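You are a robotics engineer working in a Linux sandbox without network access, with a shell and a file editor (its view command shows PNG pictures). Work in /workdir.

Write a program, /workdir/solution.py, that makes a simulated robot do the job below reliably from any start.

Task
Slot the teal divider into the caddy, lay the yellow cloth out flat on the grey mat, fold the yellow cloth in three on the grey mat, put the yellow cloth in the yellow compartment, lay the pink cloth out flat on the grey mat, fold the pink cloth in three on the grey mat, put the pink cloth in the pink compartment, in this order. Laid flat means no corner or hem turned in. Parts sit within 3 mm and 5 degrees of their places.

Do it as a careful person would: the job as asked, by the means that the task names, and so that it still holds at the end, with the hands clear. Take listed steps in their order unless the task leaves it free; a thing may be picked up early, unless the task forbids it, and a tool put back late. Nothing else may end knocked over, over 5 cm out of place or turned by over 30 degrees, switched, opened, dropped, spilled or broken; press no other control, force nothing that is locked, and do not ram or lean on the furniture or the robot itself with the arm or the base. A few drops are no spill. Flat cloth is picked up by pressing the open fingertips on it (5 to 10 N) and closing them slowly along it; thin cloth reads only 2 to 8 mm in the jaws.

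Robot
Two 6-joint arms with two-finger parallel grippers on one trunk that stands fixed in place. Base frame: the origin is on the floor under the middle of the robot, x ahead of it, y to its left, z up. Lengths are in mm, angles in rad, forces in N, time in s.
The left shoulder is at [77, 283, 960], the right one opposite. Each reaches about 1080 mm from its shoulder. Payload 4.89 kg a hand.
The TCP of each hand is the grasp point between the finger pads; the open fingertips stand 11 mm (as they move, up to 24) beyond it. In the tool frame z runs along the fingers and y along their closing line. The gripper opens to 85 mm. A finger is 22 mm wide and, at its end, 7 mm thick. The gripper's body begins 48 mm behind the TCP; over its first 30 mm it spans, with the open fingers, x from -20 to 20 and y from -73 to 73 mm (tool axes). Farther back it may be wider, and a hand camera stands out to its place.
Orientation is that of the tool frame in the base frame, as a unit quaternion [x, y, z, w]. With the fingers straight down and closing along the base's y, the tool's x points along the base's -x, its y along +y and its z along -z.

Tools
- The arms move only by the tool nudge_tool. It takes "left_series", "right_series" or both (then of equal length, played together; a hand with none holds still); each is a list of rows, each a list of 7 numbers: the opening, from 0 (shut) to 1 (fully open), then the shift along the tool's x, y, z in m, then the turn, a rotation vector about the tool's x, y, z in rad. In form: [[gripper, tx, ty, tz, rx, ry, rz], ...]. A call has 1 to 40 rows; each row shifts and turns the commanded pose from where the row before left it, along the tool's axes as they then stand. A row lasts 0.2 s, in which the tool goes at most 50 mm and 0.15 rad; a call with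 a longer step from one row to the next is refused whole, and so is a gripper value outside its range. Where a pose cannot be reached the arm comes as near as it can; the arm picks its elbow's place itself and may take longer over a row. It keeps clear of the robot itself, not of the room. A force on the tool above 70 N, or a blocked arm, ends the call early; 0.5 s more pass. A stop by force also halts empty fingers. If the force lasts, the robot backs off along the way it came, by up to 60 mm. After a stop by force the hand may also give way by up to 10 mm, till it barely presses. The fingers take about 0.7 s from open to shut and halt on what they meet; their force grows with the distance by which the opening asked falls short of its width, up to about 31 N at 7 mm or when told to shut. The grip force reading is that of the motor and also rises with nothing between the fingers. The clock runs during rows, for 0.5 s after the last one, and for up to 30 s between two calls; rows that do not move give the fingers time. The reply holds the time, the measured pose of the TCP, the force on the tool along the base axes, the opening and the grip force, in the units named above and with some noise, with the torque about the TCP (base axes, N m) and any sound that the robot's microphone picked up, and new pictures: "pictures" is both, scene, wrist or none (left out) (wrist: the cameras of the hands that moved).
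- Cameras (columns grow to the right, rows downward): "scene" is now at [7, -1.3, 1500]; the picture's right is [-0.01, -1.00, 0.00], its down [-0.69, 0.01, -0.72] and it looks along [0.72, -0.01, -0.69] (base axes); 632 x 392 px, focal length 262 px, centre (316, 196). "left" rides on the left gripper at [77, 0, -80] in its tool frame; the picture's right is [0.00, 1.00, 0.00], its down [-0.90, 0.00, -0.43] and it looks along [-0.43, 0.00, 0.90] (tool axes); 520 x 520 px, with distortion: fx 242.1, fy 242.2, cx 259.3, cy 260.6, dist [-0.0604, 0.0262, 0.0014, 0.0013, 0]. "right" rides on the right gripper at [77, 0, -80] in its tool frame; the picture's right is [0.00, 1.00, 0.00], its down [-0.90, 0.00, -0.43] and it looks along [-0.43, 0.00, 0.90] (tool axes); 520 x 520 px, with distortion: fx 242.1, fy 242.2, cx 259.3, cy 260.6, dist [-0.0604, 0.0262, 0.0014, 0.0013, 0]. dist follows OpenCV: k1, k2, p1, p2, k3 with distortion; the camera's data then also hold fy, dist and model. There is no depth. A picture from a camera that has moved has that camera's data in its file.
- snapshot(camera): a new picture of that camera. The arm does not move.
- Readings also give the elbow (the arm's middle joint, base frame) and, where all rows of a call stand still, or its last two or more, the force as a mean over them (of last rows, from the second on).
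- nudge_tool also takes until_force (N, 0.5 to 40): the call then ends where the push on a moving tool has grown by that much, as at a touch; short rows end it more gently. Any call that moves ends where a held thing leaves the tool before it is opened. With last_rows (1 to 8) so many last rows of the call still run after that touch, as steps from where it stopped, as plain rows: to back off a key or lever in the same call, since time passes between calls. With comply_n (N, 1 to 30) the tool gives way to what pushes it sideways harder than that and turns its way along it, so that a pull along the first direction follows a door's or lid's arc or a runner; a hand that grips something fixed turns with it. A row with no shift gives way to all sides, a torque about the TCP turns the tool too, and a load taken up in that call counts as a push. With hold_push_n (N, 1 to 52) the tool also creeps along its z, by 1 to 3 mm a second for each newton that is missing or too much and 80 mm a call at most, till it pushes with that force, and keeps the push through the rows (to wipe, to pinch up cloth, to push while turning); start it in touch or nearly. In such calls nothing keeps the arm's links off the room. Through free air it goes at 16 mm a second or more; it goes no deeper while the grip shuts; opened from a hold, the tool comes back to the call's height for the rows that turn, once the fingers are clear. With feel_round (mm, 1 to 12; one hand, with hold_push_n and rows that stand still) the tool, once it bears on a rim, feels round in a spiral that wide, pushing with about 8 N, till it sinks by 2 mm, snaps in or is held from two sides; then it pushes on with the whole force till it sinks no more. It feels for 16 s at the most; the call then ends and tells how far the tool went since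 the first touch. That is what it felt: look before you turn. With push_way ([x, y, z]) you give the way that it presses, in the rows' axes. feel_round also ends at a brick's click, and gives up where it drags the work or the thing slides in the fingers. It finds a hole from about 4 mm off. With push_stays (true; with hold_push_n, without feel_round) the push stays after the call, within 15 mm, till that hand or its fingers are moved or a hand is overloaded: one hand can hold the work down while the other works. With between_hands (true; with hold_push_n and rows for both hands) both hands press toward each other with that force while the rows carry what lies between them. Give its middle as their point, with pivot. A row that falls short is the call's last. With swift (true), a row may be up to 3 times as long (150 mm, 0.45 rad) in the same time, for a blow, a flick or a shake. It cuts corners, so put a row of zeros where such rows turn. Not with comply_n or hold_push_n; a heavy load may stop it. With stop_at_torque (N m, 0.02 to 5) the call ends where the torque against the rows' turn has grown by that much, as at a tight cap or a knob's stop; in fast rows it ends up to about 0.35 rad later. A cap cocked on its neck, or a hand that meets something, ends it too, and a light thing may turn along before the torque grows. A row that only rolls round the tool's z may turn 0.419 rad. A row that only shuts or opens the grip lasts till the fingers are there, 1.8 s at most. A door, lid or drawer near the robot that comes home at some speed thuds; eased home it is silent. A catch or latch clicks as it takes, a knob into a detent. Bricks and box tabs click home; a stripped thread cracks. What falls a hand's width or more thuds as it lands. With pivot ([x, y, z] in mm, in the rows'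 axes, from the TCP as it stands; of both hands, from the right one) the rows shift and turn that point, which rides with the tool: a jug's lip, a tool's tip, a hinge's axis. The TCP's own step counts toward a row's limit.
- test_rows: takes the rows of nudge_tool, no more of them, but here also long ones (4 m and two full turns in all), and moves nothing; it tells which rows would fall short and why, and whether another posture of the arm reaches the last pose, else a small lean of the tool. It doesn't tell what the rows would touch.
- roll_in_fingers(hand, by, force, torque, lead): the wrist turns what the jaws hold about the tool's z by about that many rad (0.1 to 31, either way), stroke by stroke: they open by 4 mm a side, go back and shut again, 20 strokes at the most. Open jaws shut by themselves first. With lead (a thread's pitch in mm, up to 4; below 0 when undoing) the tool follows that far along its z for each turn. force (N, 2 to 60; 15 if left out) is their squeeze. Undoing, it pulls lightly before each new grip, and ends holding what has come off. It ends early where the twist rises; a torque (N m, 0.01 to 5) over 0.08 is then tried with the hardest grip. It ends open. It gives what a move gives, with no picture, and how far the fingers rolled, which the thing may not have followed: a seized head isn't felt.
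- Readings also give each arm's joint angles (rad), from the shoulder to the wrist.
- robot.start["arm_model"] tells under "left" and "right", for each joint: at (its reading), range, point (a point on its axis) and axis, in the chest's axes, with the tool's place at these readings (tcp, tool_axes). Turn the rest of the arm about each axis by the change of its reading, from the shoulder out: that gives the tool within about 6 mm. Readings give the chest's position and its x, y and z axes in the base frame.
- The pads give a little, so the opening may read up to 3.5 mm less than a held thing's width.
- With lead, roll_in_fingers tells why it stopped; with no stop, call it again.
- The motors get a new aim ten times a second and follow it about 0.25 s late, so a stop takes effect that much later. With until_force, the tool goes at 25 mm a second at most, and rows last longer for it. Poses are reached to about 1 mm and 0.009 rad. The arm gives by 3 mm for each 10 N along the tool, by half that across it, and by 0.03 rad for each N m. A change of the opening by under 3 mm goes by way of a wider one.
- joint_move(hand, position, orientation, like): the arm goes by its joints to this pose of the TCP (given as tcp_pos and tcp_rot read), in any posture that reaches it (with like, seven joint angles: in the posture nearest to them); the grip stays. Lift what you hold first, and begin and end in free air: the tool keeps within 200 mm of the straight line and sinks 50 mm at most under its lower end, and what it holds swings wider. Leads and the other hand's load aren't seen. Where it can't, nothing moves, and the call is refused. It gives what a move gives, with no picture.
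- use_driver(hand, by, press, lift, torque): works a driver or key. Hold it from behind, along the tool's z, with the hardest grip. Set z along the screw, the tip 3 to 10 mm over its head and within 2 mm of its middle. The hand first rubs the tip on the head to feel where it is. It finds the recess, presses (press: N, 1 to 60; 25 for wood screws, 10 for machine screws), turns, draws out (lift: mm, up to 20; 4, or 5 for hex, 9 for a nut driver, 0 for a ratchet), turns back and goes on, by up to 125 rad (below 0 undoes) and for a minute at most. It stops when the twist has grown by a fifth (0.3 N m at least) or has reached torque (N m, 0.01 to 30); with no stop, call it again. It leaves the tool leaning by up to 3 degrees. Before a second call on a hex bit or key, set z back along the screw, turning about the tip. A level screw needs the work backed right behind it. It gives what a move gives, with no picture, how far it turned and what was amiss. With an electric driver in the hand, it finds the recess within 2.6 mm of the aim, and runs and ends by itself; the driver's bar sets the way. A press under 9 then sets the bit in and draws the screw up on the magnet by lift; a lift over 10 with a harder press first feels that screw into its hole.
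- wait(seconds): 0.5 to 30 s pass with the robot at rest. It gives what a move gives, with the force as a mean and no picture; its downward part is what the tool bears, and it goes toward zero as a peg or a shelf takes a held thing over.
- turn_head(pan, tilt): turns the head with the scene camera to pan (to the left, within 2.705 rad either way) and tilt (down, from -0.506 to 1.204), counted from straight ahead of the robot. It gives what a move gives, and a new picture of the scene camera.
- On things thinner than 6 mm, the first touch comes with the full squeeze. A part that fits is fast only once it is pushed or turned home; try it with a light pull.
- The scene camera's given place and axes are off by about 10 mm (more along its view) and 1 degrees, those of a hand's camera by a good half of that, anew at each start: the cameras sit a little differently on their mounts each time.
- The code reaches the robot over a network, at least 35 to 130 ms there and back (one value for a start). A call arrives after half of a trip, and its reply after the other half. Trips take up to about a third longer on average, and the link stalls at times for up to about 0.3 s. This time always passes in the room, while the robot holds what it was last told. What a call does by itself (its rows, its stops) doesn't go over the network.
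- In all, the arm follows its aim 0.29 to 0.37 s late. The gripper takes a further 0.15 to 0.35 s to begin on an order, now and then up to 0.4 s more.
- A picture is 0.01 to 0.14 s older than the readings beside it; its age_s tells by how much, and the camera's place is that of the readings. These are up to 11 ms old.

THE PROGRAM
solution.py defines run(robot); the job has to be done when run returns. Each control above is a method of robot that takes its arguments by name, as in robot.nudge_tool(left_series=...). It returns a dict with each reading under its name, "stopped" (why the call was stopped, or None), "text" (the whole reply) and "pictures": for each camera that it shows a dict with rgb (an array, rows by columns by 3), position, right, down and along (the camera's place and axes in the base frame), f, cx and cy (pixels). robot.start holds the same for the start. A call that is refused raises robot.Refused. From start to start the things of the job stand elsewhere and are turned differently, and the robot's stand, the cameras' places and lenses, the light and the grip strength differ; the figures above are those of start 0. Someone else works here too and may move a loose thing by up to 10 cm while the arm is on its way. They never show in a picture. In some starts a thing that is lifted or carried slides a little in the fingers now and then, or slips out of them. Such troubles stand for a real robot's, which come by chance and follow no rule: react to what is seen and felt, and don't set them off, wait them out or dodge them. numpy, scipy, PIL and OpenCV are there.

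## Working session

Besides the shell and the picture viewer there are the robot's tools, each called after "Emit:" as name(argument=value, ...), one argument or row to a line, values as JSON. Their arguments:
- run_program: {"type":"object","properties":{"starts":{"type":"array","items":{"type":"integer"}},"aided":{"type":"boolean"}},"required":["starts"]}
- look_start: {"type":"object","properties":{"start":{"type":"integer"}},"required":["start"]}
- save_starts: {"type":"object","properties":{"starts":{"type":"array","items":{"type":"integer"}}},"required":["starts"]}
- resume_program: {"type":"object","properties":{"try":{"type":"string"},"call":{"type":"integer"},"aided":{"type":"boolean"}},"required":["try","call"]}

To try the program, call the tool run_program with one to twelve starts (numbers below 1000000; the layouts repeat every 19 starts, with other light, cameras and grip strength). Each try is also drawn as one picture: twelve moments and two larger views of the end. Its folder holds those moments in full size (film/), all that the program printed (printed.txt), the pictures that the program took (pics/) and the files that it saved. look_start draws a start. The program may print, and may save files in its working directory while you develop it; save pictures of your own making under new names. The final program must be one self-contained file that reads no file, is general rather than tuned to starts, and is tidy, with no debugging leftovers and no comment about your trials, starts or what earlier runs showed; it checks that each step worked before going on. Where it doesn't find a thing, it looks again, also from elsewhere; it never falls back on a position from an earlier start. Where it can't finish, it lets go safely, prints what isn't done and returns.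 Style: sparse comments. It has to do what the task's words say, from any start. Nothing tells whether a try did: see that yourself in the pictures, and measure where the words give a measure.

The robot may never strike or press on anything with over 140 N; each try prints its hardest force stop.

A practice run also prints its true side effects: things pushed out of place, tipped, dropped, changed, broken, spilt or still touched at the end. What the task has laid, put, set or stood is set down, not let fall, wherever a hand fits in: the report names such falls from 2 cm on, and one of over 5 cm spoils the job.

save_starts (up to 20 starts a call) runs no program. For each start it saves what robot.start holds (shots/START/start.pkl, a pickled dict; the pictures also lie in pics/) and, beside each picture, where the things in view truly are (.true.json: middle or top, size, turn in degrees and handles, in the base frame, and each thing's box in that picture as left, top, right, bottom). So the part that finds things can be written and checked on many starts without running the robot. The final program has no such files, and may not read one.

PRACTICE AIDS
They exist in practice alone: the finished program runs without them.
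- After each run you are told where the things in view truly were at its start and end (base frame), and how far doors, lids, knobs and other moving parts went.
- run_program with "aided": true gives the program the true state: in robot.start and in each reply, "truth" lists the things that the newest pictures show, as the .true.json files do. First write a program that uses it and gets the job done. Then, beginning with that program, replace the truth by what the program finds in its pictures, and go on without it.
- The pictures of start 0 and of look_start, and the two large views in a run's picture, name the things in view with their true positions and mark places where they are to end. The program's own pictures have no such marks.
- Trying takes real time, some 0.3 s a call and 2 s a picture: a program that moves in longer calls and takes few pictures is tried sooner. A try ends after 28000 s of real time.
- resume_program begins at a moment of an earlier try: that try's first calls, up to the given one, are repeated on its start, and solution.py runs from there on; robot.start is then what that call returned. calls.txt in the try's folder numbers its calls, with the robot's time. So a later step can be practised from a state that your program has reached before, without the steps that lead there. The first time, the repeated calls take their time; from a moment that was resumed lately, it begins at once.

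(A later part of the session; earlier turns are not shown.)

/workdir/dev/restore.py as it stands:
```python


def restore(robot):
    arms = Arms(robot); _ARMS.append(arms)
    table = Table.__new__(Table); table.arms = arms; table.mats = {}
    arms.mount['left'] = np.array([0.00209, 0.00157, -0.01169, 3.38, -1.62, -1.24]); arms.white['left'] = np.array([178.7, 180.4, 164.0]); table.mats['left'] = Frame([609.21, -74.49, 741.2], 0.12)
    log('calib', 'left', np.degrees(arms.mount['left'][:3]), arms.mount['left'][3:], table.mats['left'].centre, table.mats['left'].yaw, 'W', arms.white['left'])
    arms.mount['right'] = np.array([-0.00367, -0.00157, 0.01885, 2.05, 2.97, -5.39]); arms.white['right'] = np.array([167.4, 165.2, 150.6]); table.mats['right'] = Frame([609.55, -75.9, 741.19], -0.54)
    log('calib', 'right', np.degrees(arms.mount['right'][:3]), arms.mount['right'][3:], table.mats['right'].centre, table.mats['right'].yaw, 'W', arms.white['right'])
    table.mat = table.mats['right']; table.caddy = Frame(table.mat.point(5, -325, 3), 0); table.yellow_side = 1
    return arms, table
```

```bash
cd /workdir; ls; cat build.sh; wc -l dev/*.py; ls runs | tail -30
```

```text
__pycache__
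build.sh
dev
pics
runs
shots
solution.py
start0
v
#!/bin/bash
cd /workdir; R=""; if [ -n "$2" ]; then python3 dev/resume.py $2; R=dev/restore.py; fi
L=""; grep -q "Lab(" dev/$1.py && L=dev/lab.py
cat dev/p1_vision.py dev/p2_motion.py dev/p3_divider.py dev/p4_cloth.py dev/dbg.py $R $L dev/$1.py > solution.py; python3 -m py_compile solution.py && wc -l solution.py; date
   89 dev/base.py
   31 dev/cam.py
   34 dev/caps.py
   10 dev/crop.py
   33 dev/dbg.py
   16 dev/e1.py
   34 dev/e10.py
   46 dev/e11.py
   14 dev/e12.py
   27 dev/e13.py
   29 dev/e2.py
   16 dev/e3.py
   27 dev/e4.py
   21 dev/e5.py
   12 dev/e6.py
    9 dev/e7.py
    9 dev/e8.py
   36 dev/e9.py
  143 dev/lab.py
   13 dev/mont.py
   24 dev/off.py
  368 dev/p1_vision.py
  184 dev/p2_motion.py
  288 dev/p3_divider.py
  164 dev/p4_cloth.py
   11 dev/restore.py
   18 dev/resume.py
   19 dev/sheets.py
   13 dev/t2.py
   15 dev/t3.py
   16 dev/t4.py
   22 dev/t_board.py
 1791 total
010_start4
010_start6
011_start0
011_start2
011_start4
011_start6
012_start0
012_start12
012_start4
012_start7
013_start4
014_start4
015_start4
016_start4
017_start1
017_start11
017_start14
017_start16
017_start4
017_start5
017_start6
017_start8
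018_start1
018_start11
018_start14
018_start16
018_start4
018_start5
018_start6
018_start8
```

```bash
cd /workdir; cat dev/p1_vision.py
```

```text
"""Slots the divider into the caddy, then lays out, folds and stores the two cloths."""
import cv2
import numpy as np
from scipy import ndimage
from scipy.optimize import least_squares
from scipy.spatial.transform import Rotation as Rot

HANDS = ('left', 'right')
UP = np.array([0.0, 0.0, 1.0])
TABLE_GUESS = 740.0
MAT_SIDE = 328.0
CLOTH = 260.0
BOARD = np.array([298.0, 5.0, 45.0])


class Failed(Exception):
    pass


class Slipped(Exception):
    pass


def unit(v):
    return np.asarray(v, float) / np.linalg.norm(v)


def heading(deg):
    return np.array([np.cos(np.radians(deg)), np.sin(np.radians(deg)), 0.0])


def bearing(v):
    return float(np.degrees(np.arctan2(v[1], v[0])))


def wrap(deg, period=360.0):
    return (deg + period / 2) % period - period / 2


def at(p, z):
    return np.array([p[0], p[1], z], float)


def left_of(v):
    return np.array([-v[1], v[0], 0.0])


# ---------------------------------------------------------------- pictures

class View:
    """A picture with its camera's pose, corrected by the mount error (turn, shift)."""

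    def __init__(self, pic, mount=(0,) * 6, white=(1, 1, 1)):
        self.rgb = np.asarray(pic['rgb'], np.float32) / np.asarray(white, np.float32)
        self.given = Rot.from_matrix(np.array([pic['right'], pic['down'], pic['along']], float).T)
        self.given_pos = np.array(pic['position'], float)
        self.K = np.array([[pic['f'], 0, pic['cx']], [0, pic.get('fy', pic['f']), pic['cy']], [0, 0, 1.0]])
        self.dist = np.array(pic['dist'], float) if pic.get('dist') is not None else np.zeros(5)
        self.remount(mount)

    def remount(self, mount):
        mount = np.array(mount, float)
        self.R = (self.given * Rot.from_rotvec(mount[:3])).as_matrix()
        self.pos = self.given_pos + self.given.apply(mount[3:])

    def project(self, pts):
        c = (np.asarray(pts, float) - self.pos) @ self.R
        z = np.maximum(c[..., 2], 1e-3)
        x, y = np.clip(c[..., 0] / z, -3, 3), np.clip(c[..., 1] / z, -3, 3)
        k1, k2, p1, p2, k3 = self.dist
        r2 = x * x + y * y
        s = 1 + r2 * (k1 + r2 * (k2 + r2 * k3))
        u = x * s + 2 * p1 * x * y + p2 * (r2 + 2 * x * x)
        v = y * s + p1 * (r2 + 2 * y * y) + 2 * p2 * x * y
        return np.stack([self.K[0, 0] * u + self.K[0, 2], self.K[1, 1] * v + self.K[1, 2]], -1)

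    def rays(self, pts):
        return (np.asarray(pts, float) - self.pos) @ self.R

    def hit(self, rays, z):
        d = rays @ self.R.T
        return self.pos + d * ((z - self.pos[2]) / d[:, 2:])

    def sample(self, pts):
        uv = self.project(pts).astype(np.float32)
        return cv2.remap(self.rgb, uv[..., 0], uv[..., 1], cv2.INTER_LINEAR)


class Plan:
    """A view seen from straight above, true to scale at one height."""

    def __init__(self, view, centre, half, z, res=1.0):
        self.origin, self.res, self.z = np.asarray(centre[:2], float) - half, res, z
        n = (2 * np.broadcast_to(half, 2) / res).astype(int)
        self.grid = self.world(np.stack(np.meshgrid(np.arange(n[0]), np.arange(n[1])), -1))
        self.rgb = view.sample(self.grid)

    def world(self, px):
        xy = self.origin + np.asarray(px, float) * self.res
        return np.concatenate([xy, np.full(xy.shape[:-1] + (1,), self.z)], -1)

    def rectangle(self, mask):
        """Centre, long side, short side and bearing of the long side."""
        c, (a, b), deg = cv2.minAreaRect(cv2.findNonZero(mask.astype(np.uint8)))
        if a < b:
            a, b, deg = b, a, deg + 90
        return self.world(c), (a + 1) * self.res, (b + 1) * self.res, wrap(deg, 180)


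def tones(rgb):
    """Log red/green, log blue/green and brightness, relative to the table's white."""
    r, g, b = np.moveaxis(rgb + 0.012, -1, 0)
    return np.log(r / g), np.log(b / g), rgb.max(-1)


def coloured(rgb, name):
    red, blue, level = tones(rgb)
    if name == 'yellow':
        return (blue < -0.45) & (red < 0.1 - 0.18 * blue) & (red > -0.1) & (level > 0.12)
    if name == 'pink':
        return (red > 0.24) & (blue > 0.08) & (blue < red) & (level > 0.12)
    if name == 'teal':
        return (red < -0.3) & (abs(blue) < 0.21) & (level > 0.12)
    if name == 'mat':
        return (abs(red + 0.13) < 0.09) & (abs(blue - 0.02) < 0.08) & (level > 0.2) & (level < 0.68)
    raise ValueError(name)


def closed(mask, size):
    return cv2.morphologyEx(mask.astype(np.uint8), cv2.MORPH_CLOSE, np.ones(np.broadcast_to(size, 2), np.uint8)) > 0


def blobs(mask, min_area, opening=3):
    mask = cv2.morphologyEx(mask.astype(np.uint8), cv2.MORPH_OPEN, np.ones((opening, opening), np.uint8))
    n, labels, stats, _ = cv2.connectedComponentsWithStats(mask)
    order = sorted(range(1, n), key=lambda i: -stats[i, cv2.CC_STAT_AREA])
    return [labels == i for i in order if stats[i, cv2.CC_STAT_AREA] >= min_area]


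def table_white(rgb):
    px = rgb.reshape(-1, 3)
    px = px[(px.min(1) > 0.8 * px.max(1)) & (px.max(1) < 250) & (px.max(1) > 40)]
    level = px.mean(1)
    return np.median(px[level >= np.percentile(level, 70)], 0)


def edge_points(view, a, b, outward, reach, feature, inside, outside, count=60):
    """Points of the edge near the line a-b, where `feature` falls most steeply outward."""
    s = np.arange(-reach - 4, reach + 4.01, 0.25)
    base = np.linspace(a, b, count)
    rgb = view.sample(base[:, None] + s[None, :, None] * outward)
    fall = -ndimage.gaussian_filter1d(feature(rgb), 2.5, axis=1, order=1)
    fall[:, :16] = fall[:, -16:] = 0
    is_in, is_out = inside(rgb), outside(rgb)
    found = []
    for i, k in enumerate(fall.argmax(1)):
        if 16 < k < len(s) - 17 and is_in[i, k - 14] and is_out[i, k + 14]:
            w = np.maximum(fall[i, k - 10:k + 11] - 0.35 * fall[i, k], 0)
            found.append(base[i] + outward * (w @ s[k - 10:k + 11]) / w.sum())
    return np.array(found).reshape(-1, 3)


class Frame:
    """A level frame on the table: u points roughly ahead, v to its left."""

    def __init__(self, centre, yaw):
        self.centre, self.yaw = np.array(centre, float), float(yaw)
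        self.u = heading(yaw)
        self.v = left_of(self.u)
        self.z = self.centre[2]

    def point(self, u, v, z=0.0):
        return self.centre + u * self.u + v * self.v + z * UP

    def local(self, p):
        d = np.asarray(p, float) - self.centre
        return np.stack([d @ self.u, d @ self.v], -1)


def rough_mat(view):
    plan = Plan(view, (750, 0), np.array([450, 600]), TABLE_GUESS, 3.0)
    rgb = cv2.blur(plan.rgb, (3, 3)) / table_white(plan.rgb)
    best = None
    for blob in blobs(coloured(rgb, 'mat'), 0.5 * (MAT_SIDE / 3) ** 2, 7):
        centre, long, short, yaw = plan.rectangle(blob)
        miss = abs(long - MAT_SIDE) + abs(short - MAT_SIDE)
        if miss < 80 and (best is None or miss < best[0]):
            best = miss, Frame(centre, wrap(yaw, 90))


def mat_edges(view, mat, reach):
    def bare(rgb):
        red, blue, level = tones(rgb)
        return (level > 0.5) & (abs(red) < 0.12) & (abs(blue) < 0.12)

    edges = []
    for k in range(4):
        out = heading(mat.yaw + 90 * k)
        mid, run = mat.centre + out * MAT_SIDE / 2, left_of(out) * (MAT_SIDE / 2 - 20)
        edges.append(view.rays(edge_points(view, mid - run, mid + run, out, reach,
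                                           lambda rgb: -rgb[..., 1], lambda rgb: coloured(rgb, 'mat'), bare)))
    return edges


def fit_mount(views, mat):
    """The camera's mount error and the mat's pose from the mat's edges in several views."""
    x = np.r_[np.zeros(6), mat.centre, mat.yaw, MAT_SIDE]
    start = x.copy()
    spread = np.r_[[0.02] * 3, [8.0] * 3, [50.0] * 4, 4.0]
    for reach in (30, 12, 5):
        edges = [mat_edges(v, Frame(x[6:9], x[9]), reach) for v in views]

        def misfit(x):
            r = [(x - start) / spread]
            for view, sides in zip(views, edges):
                view.remount(x[:6])
                for k, rays in enumerate(sides):
                    r.append(((view.hit(rays, x[8]) - x[6:9]) @ heading(x[9] + 90 * k) - x[10] / 2) / 0.4)
            return np.concatenate(r)

        fit = least_squares(misfit, x, loss='soft_l1', x_scale=np.r_[[0.005] * 3, [1.0] * 6, 0.3, 1.0])
        x = fit.x
        r = misfit(x)[len(x):] * 0.4
    good = len(r) > 100 * len(views) and np.median(abs(r)) < 0.6
    return (x[:6], Frame(x[6:9], x[9])) if good else None


def rough_caddy(view, near):
    """The caddy's frame at its floor and the side (+1 left, -1 right) of the yellow compartment."""
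    plan = Plan(view, near, np.array([400, 650]), near[2] + 3, 2.5)
    floors = {}
    for name in ('yellow', 'pink'):
        found = [plan.rectangle(b) for b in blobs(closed(coloured(plan.rgb, name), 13), 2000, 5)]
        floors[name] = [r for r in found if 200 < r[1] < 340 and 70 < r[2] < 145]
    for y in floors['yellow']:
        for p in floors['pink']:
            if 100 < np.linalg.norm(y[0] - p[0]) < 165 and abs(wrap(y[3] - p[3], 180)) < 12:
                frame = Frame((y[0] + p[0]) / 2, y[3] + wrap(p[3] - y[3], 180) / 2)
                return frame, np.sign((y[0] - p[0]) @ frame.v)
    return None


def floor_edges(view, caddy, name, side, reach):
    """Points of a compartment floor's inner edge, near end and far end."""
    channel = 1 if name == 'yellow' else 2
    tests = (lambda rgb: rgb[..., channel], lambda rgb: coloured(rgb, name), lambda rgb: rgb.max(-1) > 0.1)
    inner = edge_points(view, caddy.point(-125, 7 * side), caddy.point(125, 7 * side), -side * caddy.v, reach, *tests)
    return [inner] + [edge_points(view, caddy.point(150 * end, 20 * side), caddy.point(150 * end, 100 * side),
                                  end * caddy.u, reach, *tests, 20) for end in (-1, 1)]


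def fit_caddy(view, caddy, yellow_side, least_ends=1):
    """Refines the caddy's frame on the inner edges and the ends of its two coloured floors."""
    for reach in (10, 3):
        lines = [(pts, axis, sign) for name, side in (('yellow', yellow_side), ('pink', -yellow_side))
                 for pts, axis, sign in zip(floor_edges(view, caddy, name, side, reach), (1, 0, 0), (side, -1, 1))
                 if len(pts) >= 8]
        long_edges = sum(axis for _, axis, _ in lines)
        if long_edges < 2 or len(lines) - long_edges < least_ends:
            return None

        def misfit(x):
            frame = Frame(at(x, caddy.z), x[2])
            return np.concatenate([[0.3 * (x[3] - 149), 0.01 * caddy.local(frame.centre)[0]]]
                                  + [frame.local(pts)[:, axis] * sign - x[3 + axis] for pts, axis, sign in lines])

        fit = least_squares(misfit, np.r_[caddy.centre[:2], caddy.yaw, 149, 8], loss='cauchy', f_scale=0.4)
        caddy = Frame(at(fit.x, caddy.z), fit.x[2])
    log('  fit_caddy', fit.x, np.median(abs(fit.fun)), [len(l[0]) for l in lines])
    return caddy if np.median(abs(fit.fun)) < 0.5 and abs(fit.x[3] - 149) < 6 and abs(fit.x[4] - 8.5) < 2 else None


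def rough_board(view, near, z, radius):
    plan = Plan(view, near, radius, z, 1.5)
    for blob in blobs(closed(coloured(plan.rgb, 'teal'), 25), 300, 2):
        centre, long, short, yaw = plan.rectangle(blob)
        if 220 < long < 380 and short < 0.4 * long:
            return Frame(centre, yaw)
    return None


def board_ends(view, centre, along, up):
    """The ends of the board's middle line, taken to lie in the plane given by a point and two axes."""
    s, t = np.meshgrid(np.arange(-260.0, 260), np.arange(-70.0, 70))
    rgb = view.sample(centre + s[..., None] * along + t[..., None] * up)
    for blob in blobs(closed(coloured(rgb, 'teal'), (3, 81)), 6000, 7):
        (s0, t0), (long, short), deg = cv2.minAreaRect(np.c_[s[blob], t[blob]].astype(np.float32))
        if long < short:
            long, short, deg = short, long, deg + 90
        if abs(long - BOARD[0]) < 30 and short < 85:
            break
    else:
        return None
    cos, sin, _ = heading(wrap(deg, 180))
    centre, along, up = centre + s0 * along + t0 * up, cos * along + sin * up, cos * up - sin * along
    colour = np.median(rgb[blob], 0)
    tests = (lambda px: -np.linalg.norm(px - colour, axis=-1), lambda px: px[..., 1] > 0.1, lambda px: tones(px)[0] > -0.35)
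    ends, rims = [], []
    for sign in (-1, 1):
        end, rim = centre + sign * along * long / 2, centre + sign * up * short / 2
        ends.append((edge_points(view, end - 12 * up, end + 12 * up, sign * along, 8, *tests, 12) - centre) @ along)
        rims.append([(edge_points(view, rim + k * 100 * along, rim + k * 136 * along, sign * up, 10, *tests, 12) - centre) @ up
                     for k in (-1, 1)])
    if min(map(len, ends + rims[0] + rims[1])) < 4:
        return None
    s = np.array([np.median(e) for e in ends])
    t = np.array([(np.median(low) + np.median(high)) / 2 for low, high in zip(*rims)])
    t = t.mean() + (t[1] - t[0]) * s / 236
    return centre + s[:, None] * along + t[:, None] * up


def standing_board(view, board):
    """Refines the frame of the upright board, seen from its side."""
    for _ in range(2):
        ends = board_ends(view, board.centre, board.u, UP)
        if ends is None:
            return None
        a, b = view.hit(view.rays(ends), board.z)
        board = Frame((a + b) / 2, bearing(b - a))
    log('  standing', board.centre, board.yaw, np.linalg.norm(b - a))
    return board if abs(np.linalg.norm(b - a) - BOARD[0]) < 12 else None


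class Sheet:
    """A cloth's outline seen from above, in the frame of its bounding rectangle."""

    def __init__(self, plan, mask):
        self.plan, self.mask = plan, ndimage.binary_fill_holes(mask)
        centre, long, short, yaw = plan.rectangle(self.mask)
        self.frame = Frame(centre, wrap(yaw, 90))
        self.size = np.array([long, short] if abs(yaw) < 45 else [short, long])
        self.area = self.mask.sum() * plan.res ** 2
        contours, _ = cv2.findContours(self.mask.astype(np.uint8), cv2.RETR_EXTERNAL, cv2.CHAIN_APPROX_NONE)
        self.outline = plan.world(max(contours, key=len)[:, 0])

    def covers(self, pts):
        px = (np.asarray(pts)[..., :2] - self.plan.origin) / self.plan.res
        return ndimage.map_coordinates(self.mask.astype(np.float32), [px[..., 1], px[..., 0]], order=1)

    def corner(self, end, side):
        return self.outline[np.argmax(self.frame.local(self.outline) @ [end, side])]

    def squareness(self, end, side):
        """How well the outline at this corner matches a right angle: 1 for a true, flat corner."""
        s, t = np.meshgrid(np.arange(-12, 45.0), np.arange(-12, 45.0))
        inside, best = (s > -1) & (t > -1), 0
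        for turn in range(-24, 25, 4):
            u = heading(self.frame.yaw + turn)
            seen = self.covers(self.corner(end, side) - s[..., None] * end * u - t[..., None] * side * left_of(u))
            best = max(best, 1 - abs(seen - inside).sum() / inside.sum())
        return best

    def edge_length(self, end):
        return np.linalg.norm(self.corner(end, 1) - self.corner(end, -1))


def find_sheet(view, name, near, half, z, caddy=None, res=1.0):
    """The largest patch of the cloth's colour near a place, leaving out the caddy."""
    plan = Plan(view, near, half, z, res)
    mask = coloured(cv2.blur(plan.rgb, (2, 2)) if res > 1 else plan.rgb, name)
    if caddy is not None:
        mask &= ~(abs(caddy.local(plan.grid)) < [160, 135]).all(-1)
    for blob in blobs(closed(mask, 3), 60 ** 2 / res ** 2):
        sheet = Sheet(plan, blob)
        if sheet.size.max() < 1.5 * CLOTH:
            return sheet
    return None
```

```bash
cd /workdir; cat dev/p2_motion.py dev/p3_divider.py
```

```text
# ---------------------------------------------------------------- motion

CAMERA = np.array([77.0, 0.0, -80.0])
SIDE = {'left': 1, 'right': -1}
OTHER = {'left': 'right', 'right': 'left'}


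class Pose:
    """TCP position, the bearing the hand's camera faces, the fingertips' lean (degrees) and the opening (mm)."""

    def __init__(self, pos, yaw=0.0, lean=(0, 0, 0), gap=85.0):
        self.pos, self.yaw, self.lean, self.gap = np.array(pos, float), float(yaw), np.array(lean, float), float(gap)

    @property
    def rot(self):
        tip = Rot.from_rotvec(np.radians([self.lean[1], -self.lean[0], 0]))
        return tip * Rot.from_euler('z', self.yaw, degrees=True) * Rot.from_quat([0, 1, 0, 0])

    @staticmethod
    def of(pos, rot, near_yaw, gap):
        z = rot.apply(UP)
        lean = at(z, 0) / max(np.hypot(z[0], z[1]), 1e-9) * np.degrees(np.arccos(np.clip(-z[2], -1, 1)))
        level = Rot.from_rotvec(np.radians([lean[1], -lean[0], 0])).inv() * rot
        return Pose(pos, near_yaw + wrap(bearing(level.apply([-1, 0, 0])) - near_yaw), lean, gap)

    @property
    def tip(self):
        return self.pos + tip_reach(self.gap) * self.rot.apply(UP)

    def but(self, **changes):
        return Pose(**{**vars(self), **changes})

    def moved(self, shift):
        return self.but(pos=self.pos + shift)

    def toward(self, other, t):
        return Pose(**{k: v + (vars(other)[k] - v) * t for k, v in vars(self).items()})


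def tip_reach(gap):
    """How far the fingertips stand beyond the TCP at this opening."""
    return float(np.interp(gap, [0, 20, 40, 60, 85], [24.0, 24.0, 22.5, 18.5, 11.0]))


def camera_at(place, yaw, tilt=0.0):
    pose = Pose(place, yaw, -tilt * heading(yaw))
    return pose.moved(-pose.rot.apply(CAMERA))


def camera_on(target, yaw, distance, slope):
    """Looks at the target `slope` degrees from upright, with it in the clear upper half of the picture."""
    sight = np.sin(np.radians(slope)) * heading(yaw) - np.cos(np.radians(slope)) * UP
    return camera_at(target - distance * sight, yaw, 13 - slope)


class Arms:
    def __init__(self, robot):
        self.robot, self.now = robot, dict(robot.start)
        self.aim = {h: Pose((0, 0, 0), gap=85 if self.width(h) > 80 else max(self.width(h) - 8, 0)) for h in HANDS}
        self.aim = {h: self.measured(h) for h in HANDS}
        self.holding = {h: None for h in HANDS}  # the least width at which a hand still holds its load
        self.mount = {c: np.zeros(6) for c in (*HANDS, 'scene')}
        self.white = {c: np.ones(3) for c in (*HANDS, 'scene')}
        chest = np.array(robot.start['chest position'])
        self.shoulder = {h: chest + robot.start['arm_model'][h]['point'][0] for h in HANDS}

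    def measured(self, h):
        return Pose.of(self.now[h + '_tcp_pos'], Rot.from_quat(self.now[h + '_tcp_rot']), self.aim[h].yaw, self.aim[h].gap)

    def width(self, h):
        return self.now[h + '_grip_width']

    def force(self, h):
        return np.array(self.now.get(h + '_mean force') or self.now[h + '_contact_force'], float)

    def look(self, camera):
        pic = self.robot.snapshot(camera=camera)['pictures'][camera]
        return View(pic, self.mount[camera], self.white[camera])

    def spare_reach(self, h, pose):
        """How much of the upper and lower arm's length is left at this pose."""
        z = pose.rot.apply(UP)
        wrist = pose.pos - 242 * z - self.shoulder[h]
        ahead = heading(bearing(wrist) + SIDE[h] * np.degrees(np.arcsin(min(134 / np.hypot(*wrist[:2]), 1))))
        wrist = wrist - 100 * unit(np.cross(z, left_of(ahead)))
        return 812 - np.hypot(wrist @ ahead, wrist[2])

    def outward(self, h, pos):
        return unit(at(pos - self.shoulder[h], 0))

    def in_reach(self, h, pose, spare=8.0):
        """The pose, leaning outward as far as it takes to reach it."""
        for extra in range(0, 62, 2):
            leaning = pose.but(lean=pose.lean + extra * self.outward(h, pose.pos))
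            if self.spare_reach(h, leaning) >= spare:
                break
        return leaning

    def tips_at(self, h, point, yaw, gap=0.0, lean=(0, 0, 0), way=None):
        """The pose with the fingertips at this point, leaning `way` (else outward) as far as the reach asks."""
        way = self.outward(h, point) if way is None else way
        for extra in range(0, 62, 2):
            pose = Pose(point, yaw, lean + extra * way, gap)
            pose = pose.moved(point - pose.tip)
            if self.spare_reach(h, pose) >= 8:
                break
        return pose

    def go(self, step=45.0, turn=0.14, **kw):
        """Plays the way points given as left= and right= together; other arguments go to nudge_tool."""
        paths = {h: kw.pop(h) for h in HANDS if h in kw}
        paths = {h: p if isinstance(p, list) else [p] for h, p in paths.items()}
        track = {h: [self.aim[h]] for h in paths}
        for i in range(max(map(len, paths.values()))):
            legs = {h: (track[h][-1], p[min(i, len(p) - 1)]) for h, p in paths.items()}
            n = max(max(np.linalg.norm(b.pos - a.pos) / step,
                        np.radians(np.hypot(b.yaw - a.yaw, np.linalg.norm(b.lean - a.lean))) / turn)
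                    for a, b in legs.values())
            n = max(int(np.ceil(n - 1e-6)), 1)
            for h, (a, b) in legs.items():
                track[h] += [a.toward(b, (k + 1) / n).but(gap=b.gap) for k in range(n)]
        for first in range(0, len(track[h]) - 1, 40):
            if not self.play({h: t[first:first + 41] for h, t in track.items()}, kw):
                return False
        return True

    def play(self, track, options):
        series = {}
        track = {h: [p.but(gap=0) for p in poses] if self.holding[h] is not None else poses for h, poses in track.items()}
        for h, poses in track.items():
            rots = [p.rot for p in poses]
            series[h + '_series'] = [
                [float(np.clip(b.gap / 85, 0, 1)), *(ra.inv().apply(b.pos - a.pos) / 1000).tolist(),
                 *(ra.inv() * rb).as_rotvec().tolist()]
                for a, b, ra, rb in zip(poses, poses[1:], rots, rots[1:])]
        self.now = self.robot.nudge_tool(**series, **options)
        arrived = not self.now['stopped']
        for h, poses in track.items():
            pos = np.array(self.now[h + '_tcp_pos'])
            aim = poses[-1]
            if self.now['stopped']:
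                fine = [a.toward(b, t / 10).but(gap=b.gap) for a, b in zip(poses, poses[1:]) for t in range(11)]
                aim = min(fine[::-1], key=lambda p: np.linalg.norm(p.pos - pos))
            if 'hold_push_n' in options:
                z = aim.rot.apply(UP)
                aim = aim.moved(z * ((pos - aim.pos) @ z + 0.3 * max(-self.force(h) @ z, 0)))
            self.aim[h] = aim
            real = self.measured(h)
            if (np.linalg.norm(real.pos - aim.pos) > 5 + 0.3 * np.linalg.norm(self.force(h))
                    or (real.rot.inv() * aim.rot).magnitude() > 0.06):
                self.aim[h], arrived = real, False
        if self.now['stopped']:
            log('   stopped:', self.now['stopped'])
        lost = [h for h in track if self.holding[h] is not None and self.width(h) < self.holding[h]]
        if lost:
            log('   LOST', lost, [self.width(h) for h in lost])
            for h in lost:
                self.holding[h] = None
            raise Slipped
        return arrived

    def travel(self, **targets):
        """A move through free air, tried again where the arm fell behind or was stopped."""
        targets = {h: [self.in_reach(h, p) for p in (path if isinstance(path, list) else [path])]
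                   for h, path in targets.items()}
        if self.go(**targets):
            return True
        return self.go(step=25.0, **{h: path[-1] for h, path in targets.items()})

    def parking(self, h):
        return Pose((480, 440 * SIDE[h], 1050))

    def rise(self, hands, z):
        low = {h: self.in_reach(h, self.aim[h].but(pos=at(self.aim[h].pos, z))) for h in hands if self.aim[h].pos[2] < z - 5}
        if low:
            self.go(**low)

    def park(self, *hands):
        hands = [h for h in hands if np.linalg.norm(self.aim[h].pos - self.parking(h).pos) > 20]
        if hands:
            self.rise(hands, TABLE_GUESS + 120)
            self.travel(**{h: self.parking(h) for h in hands})


# ---------------------------------------------------------------- the table

class Table:
    """What is known of the work place; measuring the mat also calibrates the hand cameras."""

    def __init__(self, arms):
        self.arms = arms
        self.mats = {}
        self.caddy = self.yellow_side = None
        arms.park(*HANDS)
        rough = self.find_mat()
        for h in HANDS:
            rough = self.mats[h] = self.calibrate(h, rough)
            if h == 'left':
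                arms.park(h)
        self.mat = self.mats['right']

    def head_views(self):
        for pan, tilt in ((0.0, 0.8), (-0.45, 0.75), (0.45, 0.75), (0.0, 0.55)):
            self.arms.robot.turn_head(pan=pan, tilt=tilt)
            yield self.arms.look('scene')

    def hand_views(self, h, places):
        for x, y in places:
            self.arms.travel(**{h: camera_at((x, y, TABLE_GUESS + 400), 0)})
            yield self.arms.look(h)

    def find_mat(self):
        for views in (self.head_views(), self.hand_views('left', ((600, 100), (600, -100)))):
            for view in views:
                mat = rough_mat(view)
                if mat is not None:
                    return mat
        raise Failed('the grey mat was not found')

    def calibrate(self, h, mat):
        arms, s = self.arms, SIDE[h]
        for attempt in range(3):
            arms.white[h], arms.mount[h] = np.ones(3), np.zeros(6)
            arms.travel(**{h: camera_at(mat.point(-50, 0, 300 + 30 * attempt), 0)})
            views = [arms.look(h)]
            mat = rough_mat(views[0]) or mat
            arms.white[h] = table_white(Plan(views[0], mat.centre, 220, mat.z, 3.0).rgb)
            views[0].rgb /= arms.white[h].astype(np.float32)
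            for u, v, z, yaw, tilt in ((0, 40 * s, 280, -80 * s, 0), (-150, 0, 200, 0, -12), (0, -20 * s, 240, 80 * s, 22)):
                arms.travel(**{h: camera_at(mat.point(u, v, z + 30 * attempt), yaw, tilt)})
                views.append(arms.look(h))
            fit = fit_mount(views, mat)
            if fit is not None:
                arms.mount[h] = fit[0]
                log('calib', h, np.degrees(fit[0][:3]), fit[0][3:], fit[1].centre, fit[1].yaw)
                return fit[1]
        raise Failed(f'the {h} camera could not be calibrated on the mat')

    def left_view(self):
        """A picture of the left camera, placed as the right arm measures the table."""
        view, a, b = self.arms.look('left'), self.mats['left'], self.mats['right']
        turn = Rot.from_euler('z', b.yaw - a.yaw, degrees=True).as_matrix()
        view.R, view.pos = turn @ view.R, b.centre + turn @ (view.pos - a.centre)
        return view

    def search(self, finder, places):
        """The first result of `finder` in pictures of the head, then of the right hand."""
        self.arms.park(*HANDS)
        for view in self.head_views():
            view.rgb /= table_white(Plan(view, self.mat.centre, 260, self.mat.z, 3.0).rgb).astype(np.float32)
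            found = finder(view)
            if found is not None:
                return found
        for view in self.hand_views('right', [self.mat.point(u, v)[:2] for u, v in places]):
            found = finder(view)
            if found is not None:
                return found
        return None

    def find_caddy(self):
        found = self.search(lambda view: rough_caddy(view, self.mat.centre), ((-60, -300), (-60, 0), (80, -200)))
        if found is None:
            raise Failed('the caddy was not found')
        self.caddy, self.yellow_side = found

    def measure_caddy(self):
        """Averages two looks from either side of the slot."""
        fits = []
        for attempt in range(7):
            if self.caddy is None or (attempt == 4 and not fits):
                self.find_caddy()
            place = self.caddy.point(-25, 40 if attempt % 2 else -40, 270 + 30 * (attempt // 2))
            self.arms.travel(right=camera_at(place, self.caddy.yaw, 12))
            view = self.arms.look('right')
            self.caddy, self.yellow_side = rough_caddy(view, self.mat.centre) or (self.caddy, self.yellow_side)
            fit = fit_caddy(view, self.caddy, self.yellow_side)
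            if fit is None:
                continue
            self.caddy = fit
            fits.append(fit)
            if len(fits) > 1 and np.linalg.norm(fit.centre - fits[-2].centre) < 3:
                self.caddy = Frame((fit.centre + fits[-2].centre) / 2, (fit.yaw + fits[-2].yaw) / 2)
                return
        raise Failed('the caddy could not be measured')

    def caddy_unmoved(self):
        fit = fit_caddy(self.arms.look('right'), self.caddy, self.yellow_side, 0)
        if fit is None:
            return False
        off = self.caddy.local(fit.centre)
        return abs(off[0]) < 4 and abs(off[1]) < 1.5 and abs(fit.yaw - self.caddy.yaw) < 0.5


# ---------------------------------------------------------------- the divider

class Divider:
    REST_HEIGHT = 26.5  # of the standing board's middle over the mat
    RIM = 35.0

    def __init__(self, table):
        self.table, self.arms = table, table.arms
        self.z = table.mat.z + self.REST_HEIGHT

    def grasp_pose(self, board):
        """Square to the board and near its middle, leaning only as far as the reach asks."""
        options = []
        outward = self.arms.outward('right', board.centre)
        along = board.u * np.sign(board.u @ outward)
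        across = board.v * np.sign(board.v @ outward)
        for shift in (0, 15, 30):
            for pitch in (0, 10, 20, 30):
                for roll in range(0, 46):
                    yaw = wrap(bearing(-along)) if pitch else wrap(board.yaw + 90, 180) - 90
                    rot = (Rot.from_rotvec(np.radians(roll) * np.cross(-UP, across))
                           * Pose((0, 0, 0), yaw, pitch * along).rot)
                    top = board.centre - shift * along + UP * BOARD[2] / 2
                    pose = Pose.of(top + (12 - 0.25 * roll) * rot.apply(UP), rot, yaw, 50)
                    if self.arms.spare_reach('right', pose) > 3:
                        options.append((3 * roll + 0.3 * pitch + 0.3 * shift, pose))
                        break
        if not options:
            raise Failed('the divider is out of reach')
        return min(options, key=lambda o: o[0])[1]

    def find(self):
        board = self.table.search(lambda view: rough_board(view, self.table.mat.centre, self.z, 520),
                                  ((100, 0), (100, -250), (100, 150), (-100, 0)))
        if board is None:
            raise Failed('the divider was not found')
        return board

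    def pick(self):
        arms = self.arms
        board = self.find()
        for attempt in range(6):
            across = board.v * np.sign(board.v @ arms.outward('right', board.centre))
            arms.travel(right=camera_on(board.centre, bearing(across), 290 + 30 * (attempt % 3), 38))
            view = arms.look('right')
            seen = rough_board(view, board.centre, self.z, 320)
            if seen is None:
                board = self.find()
                continue
            board, seen = seen, standing_board(view, seen)
            if seen is None:
                continue
            board = seen
            grasp = self.grasp_pose(board)
            back = -grasp.rot.apply(UP)
            arms.travel(right=[grasp.moved(110 * back), grasp.moved(45 * back)])
            seen = self.held_or_standing(arms.look('right'), board)
            if not seen or not arms.go(right=grasp, step=8, until_force=6):
                arms.go(right=arms.aim['right'].moved(100 * back))
                continue
            arms.go(right=[grasp.but(gap=g).moved(0.01 * k * back) for k, g in enumerate((35, 22, 14, 8, 0, 0))])
            log('closed', arms.width('right'), arms.force('right'), arms.now['right_ft_torque'])
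            if not 2 < arms.width('right') < 8:
                arms.go(right=[grasp, grasp.moved(100 * back)])
                continue
            arms.holding['right'] = 1.5
            arms.go(right=grasp.moved(20 * back), step=8)
            arms.go(right=grasp.moved(60 * back + (1 - back[2]) * 60 * UP), step=25)
            upright = Rot.from_euler('z', board.yaw, degrees=True)
            tipped = Rot.align_vectors([grasp.rot.apply([0, 1, 0]), board.u],
                                       [board.v * np.sign(board.v @ grasp.rot.apply([0, 1, 0])), board.u])[0] * upright
            centre = board.centre + (UP - tipped.apply(UP)) * BOARD[2] / 2
            self.hold = grasp.rot.inv().apply(centre - grasp.pos) * [1, 0, 1], grasp.rot.inv() * tipped
            return
        raise Failed('the divider could not be picked up')

    def held_or_standing(self, view, board):
        top = np.array([board.point(u, 0, BOARD[2] / 2) for u in np.linspace(-50, 50, 21)])
        near = np.stack([top + v * board.v for v in np.linspace(-5, 5, 11)])
        return coloured(view.sample(near), 'teal').any(0).mean() > 0.7

    def tool_for(self, near, far, slide=0.0):
        """The hand's pose that puts the held board's lower corners at (aside, height over the caddy's floor)."""
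        caddy, (offset, turn) = self.table.caddy, self.hold
        aside, rise = np.subtract(far, near) / BOARD[0]
        board = Rot.from_euler('ZY', [np.radians(caddy.yaw) + aside, -np.arcsin(rise)])
        centre = caddy.point(slide, *np.add(near, far) / 2) + board.apply(UP) * BOARD[2] / 2
        rot = board * Rot.from_euler('z', np.pi * (turn.apply([1, 0, 0])[0] > 0)) * turn.inv()
        return Pose.of(centre - rot.apply(offset), rot, caddy.yaw, 0)

    def hover(self):
        """Brings the board next to the slot and makes sure that the caddy is still there."""
        for attempt in range(3):
            self.arms.travel(right=self.tool_for((25, self.RIM + 28), (25, self.RIM + 28)))
            if attempt == 2 or self.table.caddy_unmoved():
                return
            self.table.measure_caddy()

    def seen_board(self, centre):
        """The middle and the slope of the board over the slot, judged against the caddy by the left camera."""
        caddy, side = self.table.caddy, self.table.yellow_side
        for attempt in range(3):
            stand = camera_on(caddy.point(0, 0, self.RIM + 15), caddy.yaw - 90, 320 + 30 * attempt, 55 - 5 * attempt)
            if np.linalg.norm(self.arms.aim['left'].pos - stand.pos) > 1:
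                self.arms.travel(left=stand)
            view = self.table.left_view()
            ends = board_ends(view, centre, caddy.u, UP)
            floor = floor_edges(view, caddy, 'yellow' if side > 0 else 'pink', 1, 8)[1:]
            if ends is not None and min(map(len, floor)) > 4:
                if self.bias is None:
                    self.bias = np.mean([np.median(caddy.local(pts)[:, 0]) for pts in floor]) * caddy.u
                log('seen', ends.mean(0) - centre, self.bias, ends[1, 2] - ends[0, 2], np.linalg.norm(ends[1] - ends[0]))
                return ends.mean(0) - self.bias, np.arcsin((ends[1, 2] - ends[0, 2]) / BOARD[0])
        return None

    def measure_hold(self):
        """Updates how the board sits in the fingers; returns the heights of its near and far lower corner."""
        tool, (offset, turn) = self.arms.measured('right'), self.hold
        seen = self.seen_board(tool.pos + tool.rot.apply(offset))
        if seen is None:
            raise Failed('the held divider could not be seen')
        centre, slope = seen
        along = (tool.rot * turn).apply([1, 0, 0])
        slipped = slope - np.arcsin(along[2] * np.sign(along @ self.table.caddy.u))
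        turn = tool.rot.inv() * Rot.from_rotvec(-slipped * self.table.caddy.v) * tool.rot * turn
        self.hold = tool.rot.inv().apply(centre - tool.pos) * [1, 0, 1], turn
        return centre[2] - self.table.caddy.z - BOARD[2] / 2 + np.array([-0.5, 0.5]) * slope * BOARD[0]

    def enter(self, sweep):
        """Feels the far end into its ribs, then the near end; each sweeps from side to side as it sinks."""
        arms, rim = self.arms, self.RIM
        t = np.linspace(0, 1, 38)
        wobble = sweep * np.sin(6 * np.pi * t) * np.interp(t, [0, 0.2, 0.75, 1], [0.5, 1, 1, 0.3])
        arms.go(right=self.tool_for((0, rim + 30), (0, rim + 14), -2), step=20)
        self.bias = None
        self.measure_hold()
        arms.go(right=[self.tool_for((0, rim + 18), (w, rim + 1 - 12 * k), -2) for w, k in zip(wobble, t)])
        heights = self.measure_hold()
        log('far', heights - rim, arms.force('right'), arms.now['right_ft_torque'])
        if heights[1] > rim - 6:
            return False
        arms.go(right=[self.tool_for((0, rim + 10), (0, rim - 14), slide) for slide in (-1, 1, 2.2)])
        log('wall', arms.force('right'), arms.now['right_ft_torque'])
        arms.go(right=[self.tool_for((w, rim + 2 - 13 * k), (0, rim - 14), 2.2 - k) for w, k in zip(wobble, t)])
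        heights = self.measure_hold()
        log('near', heights - rim, arms.force('right'), arms.now['right_ft_torque'])
        return heights.max() < rim - 6

    def press_home(self):
        """Presses the board down, and lets go if it then stands level on the caddy's floor."""
        arms = self.arms
        arms.go(right=[self.tool_for((0, 14), (0, 14)), self.tool_for((0, -6), (0, -6))], step=4, until_force=6)
        level = arms.aim['right']
        arms.go(right=[level] * 6, hold_push_n=12)
        log('down', arms.measured('right').pos - self.tool_for((0, 0), (0, 0)).pos, arms.force('right'), arms.now['right_ft_torque'])
        arms.go(right=level)
        if not self.seated():
            return False
        arms.holding['right'] = None
        arms.go(right=level.but(gap=30))
        arms.go(right=level.but(gap=30).moved(80 * UP))
        return True

    def seated(self):
        place = self.table.caddy.point(0, 0, BOARD[2] / 2)
        seen = self.seen_board(place)
        return seen is not None and abs(seen[0] - place)[2] < 5 and abs(seen[1]) < 0.02

    def slot_in(self):
        self.table.measure_caddy()
        self.pick()
        self.hover()
        for attempt in range(3):
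            if self.enter(2.5 + 0.7 * (attempt % 3)) and self.press_home():
                log('seated', self.seated())
                return
            self.arms.go(right=self.arms.aim['right'].moved(45 * UP), step=12)
```

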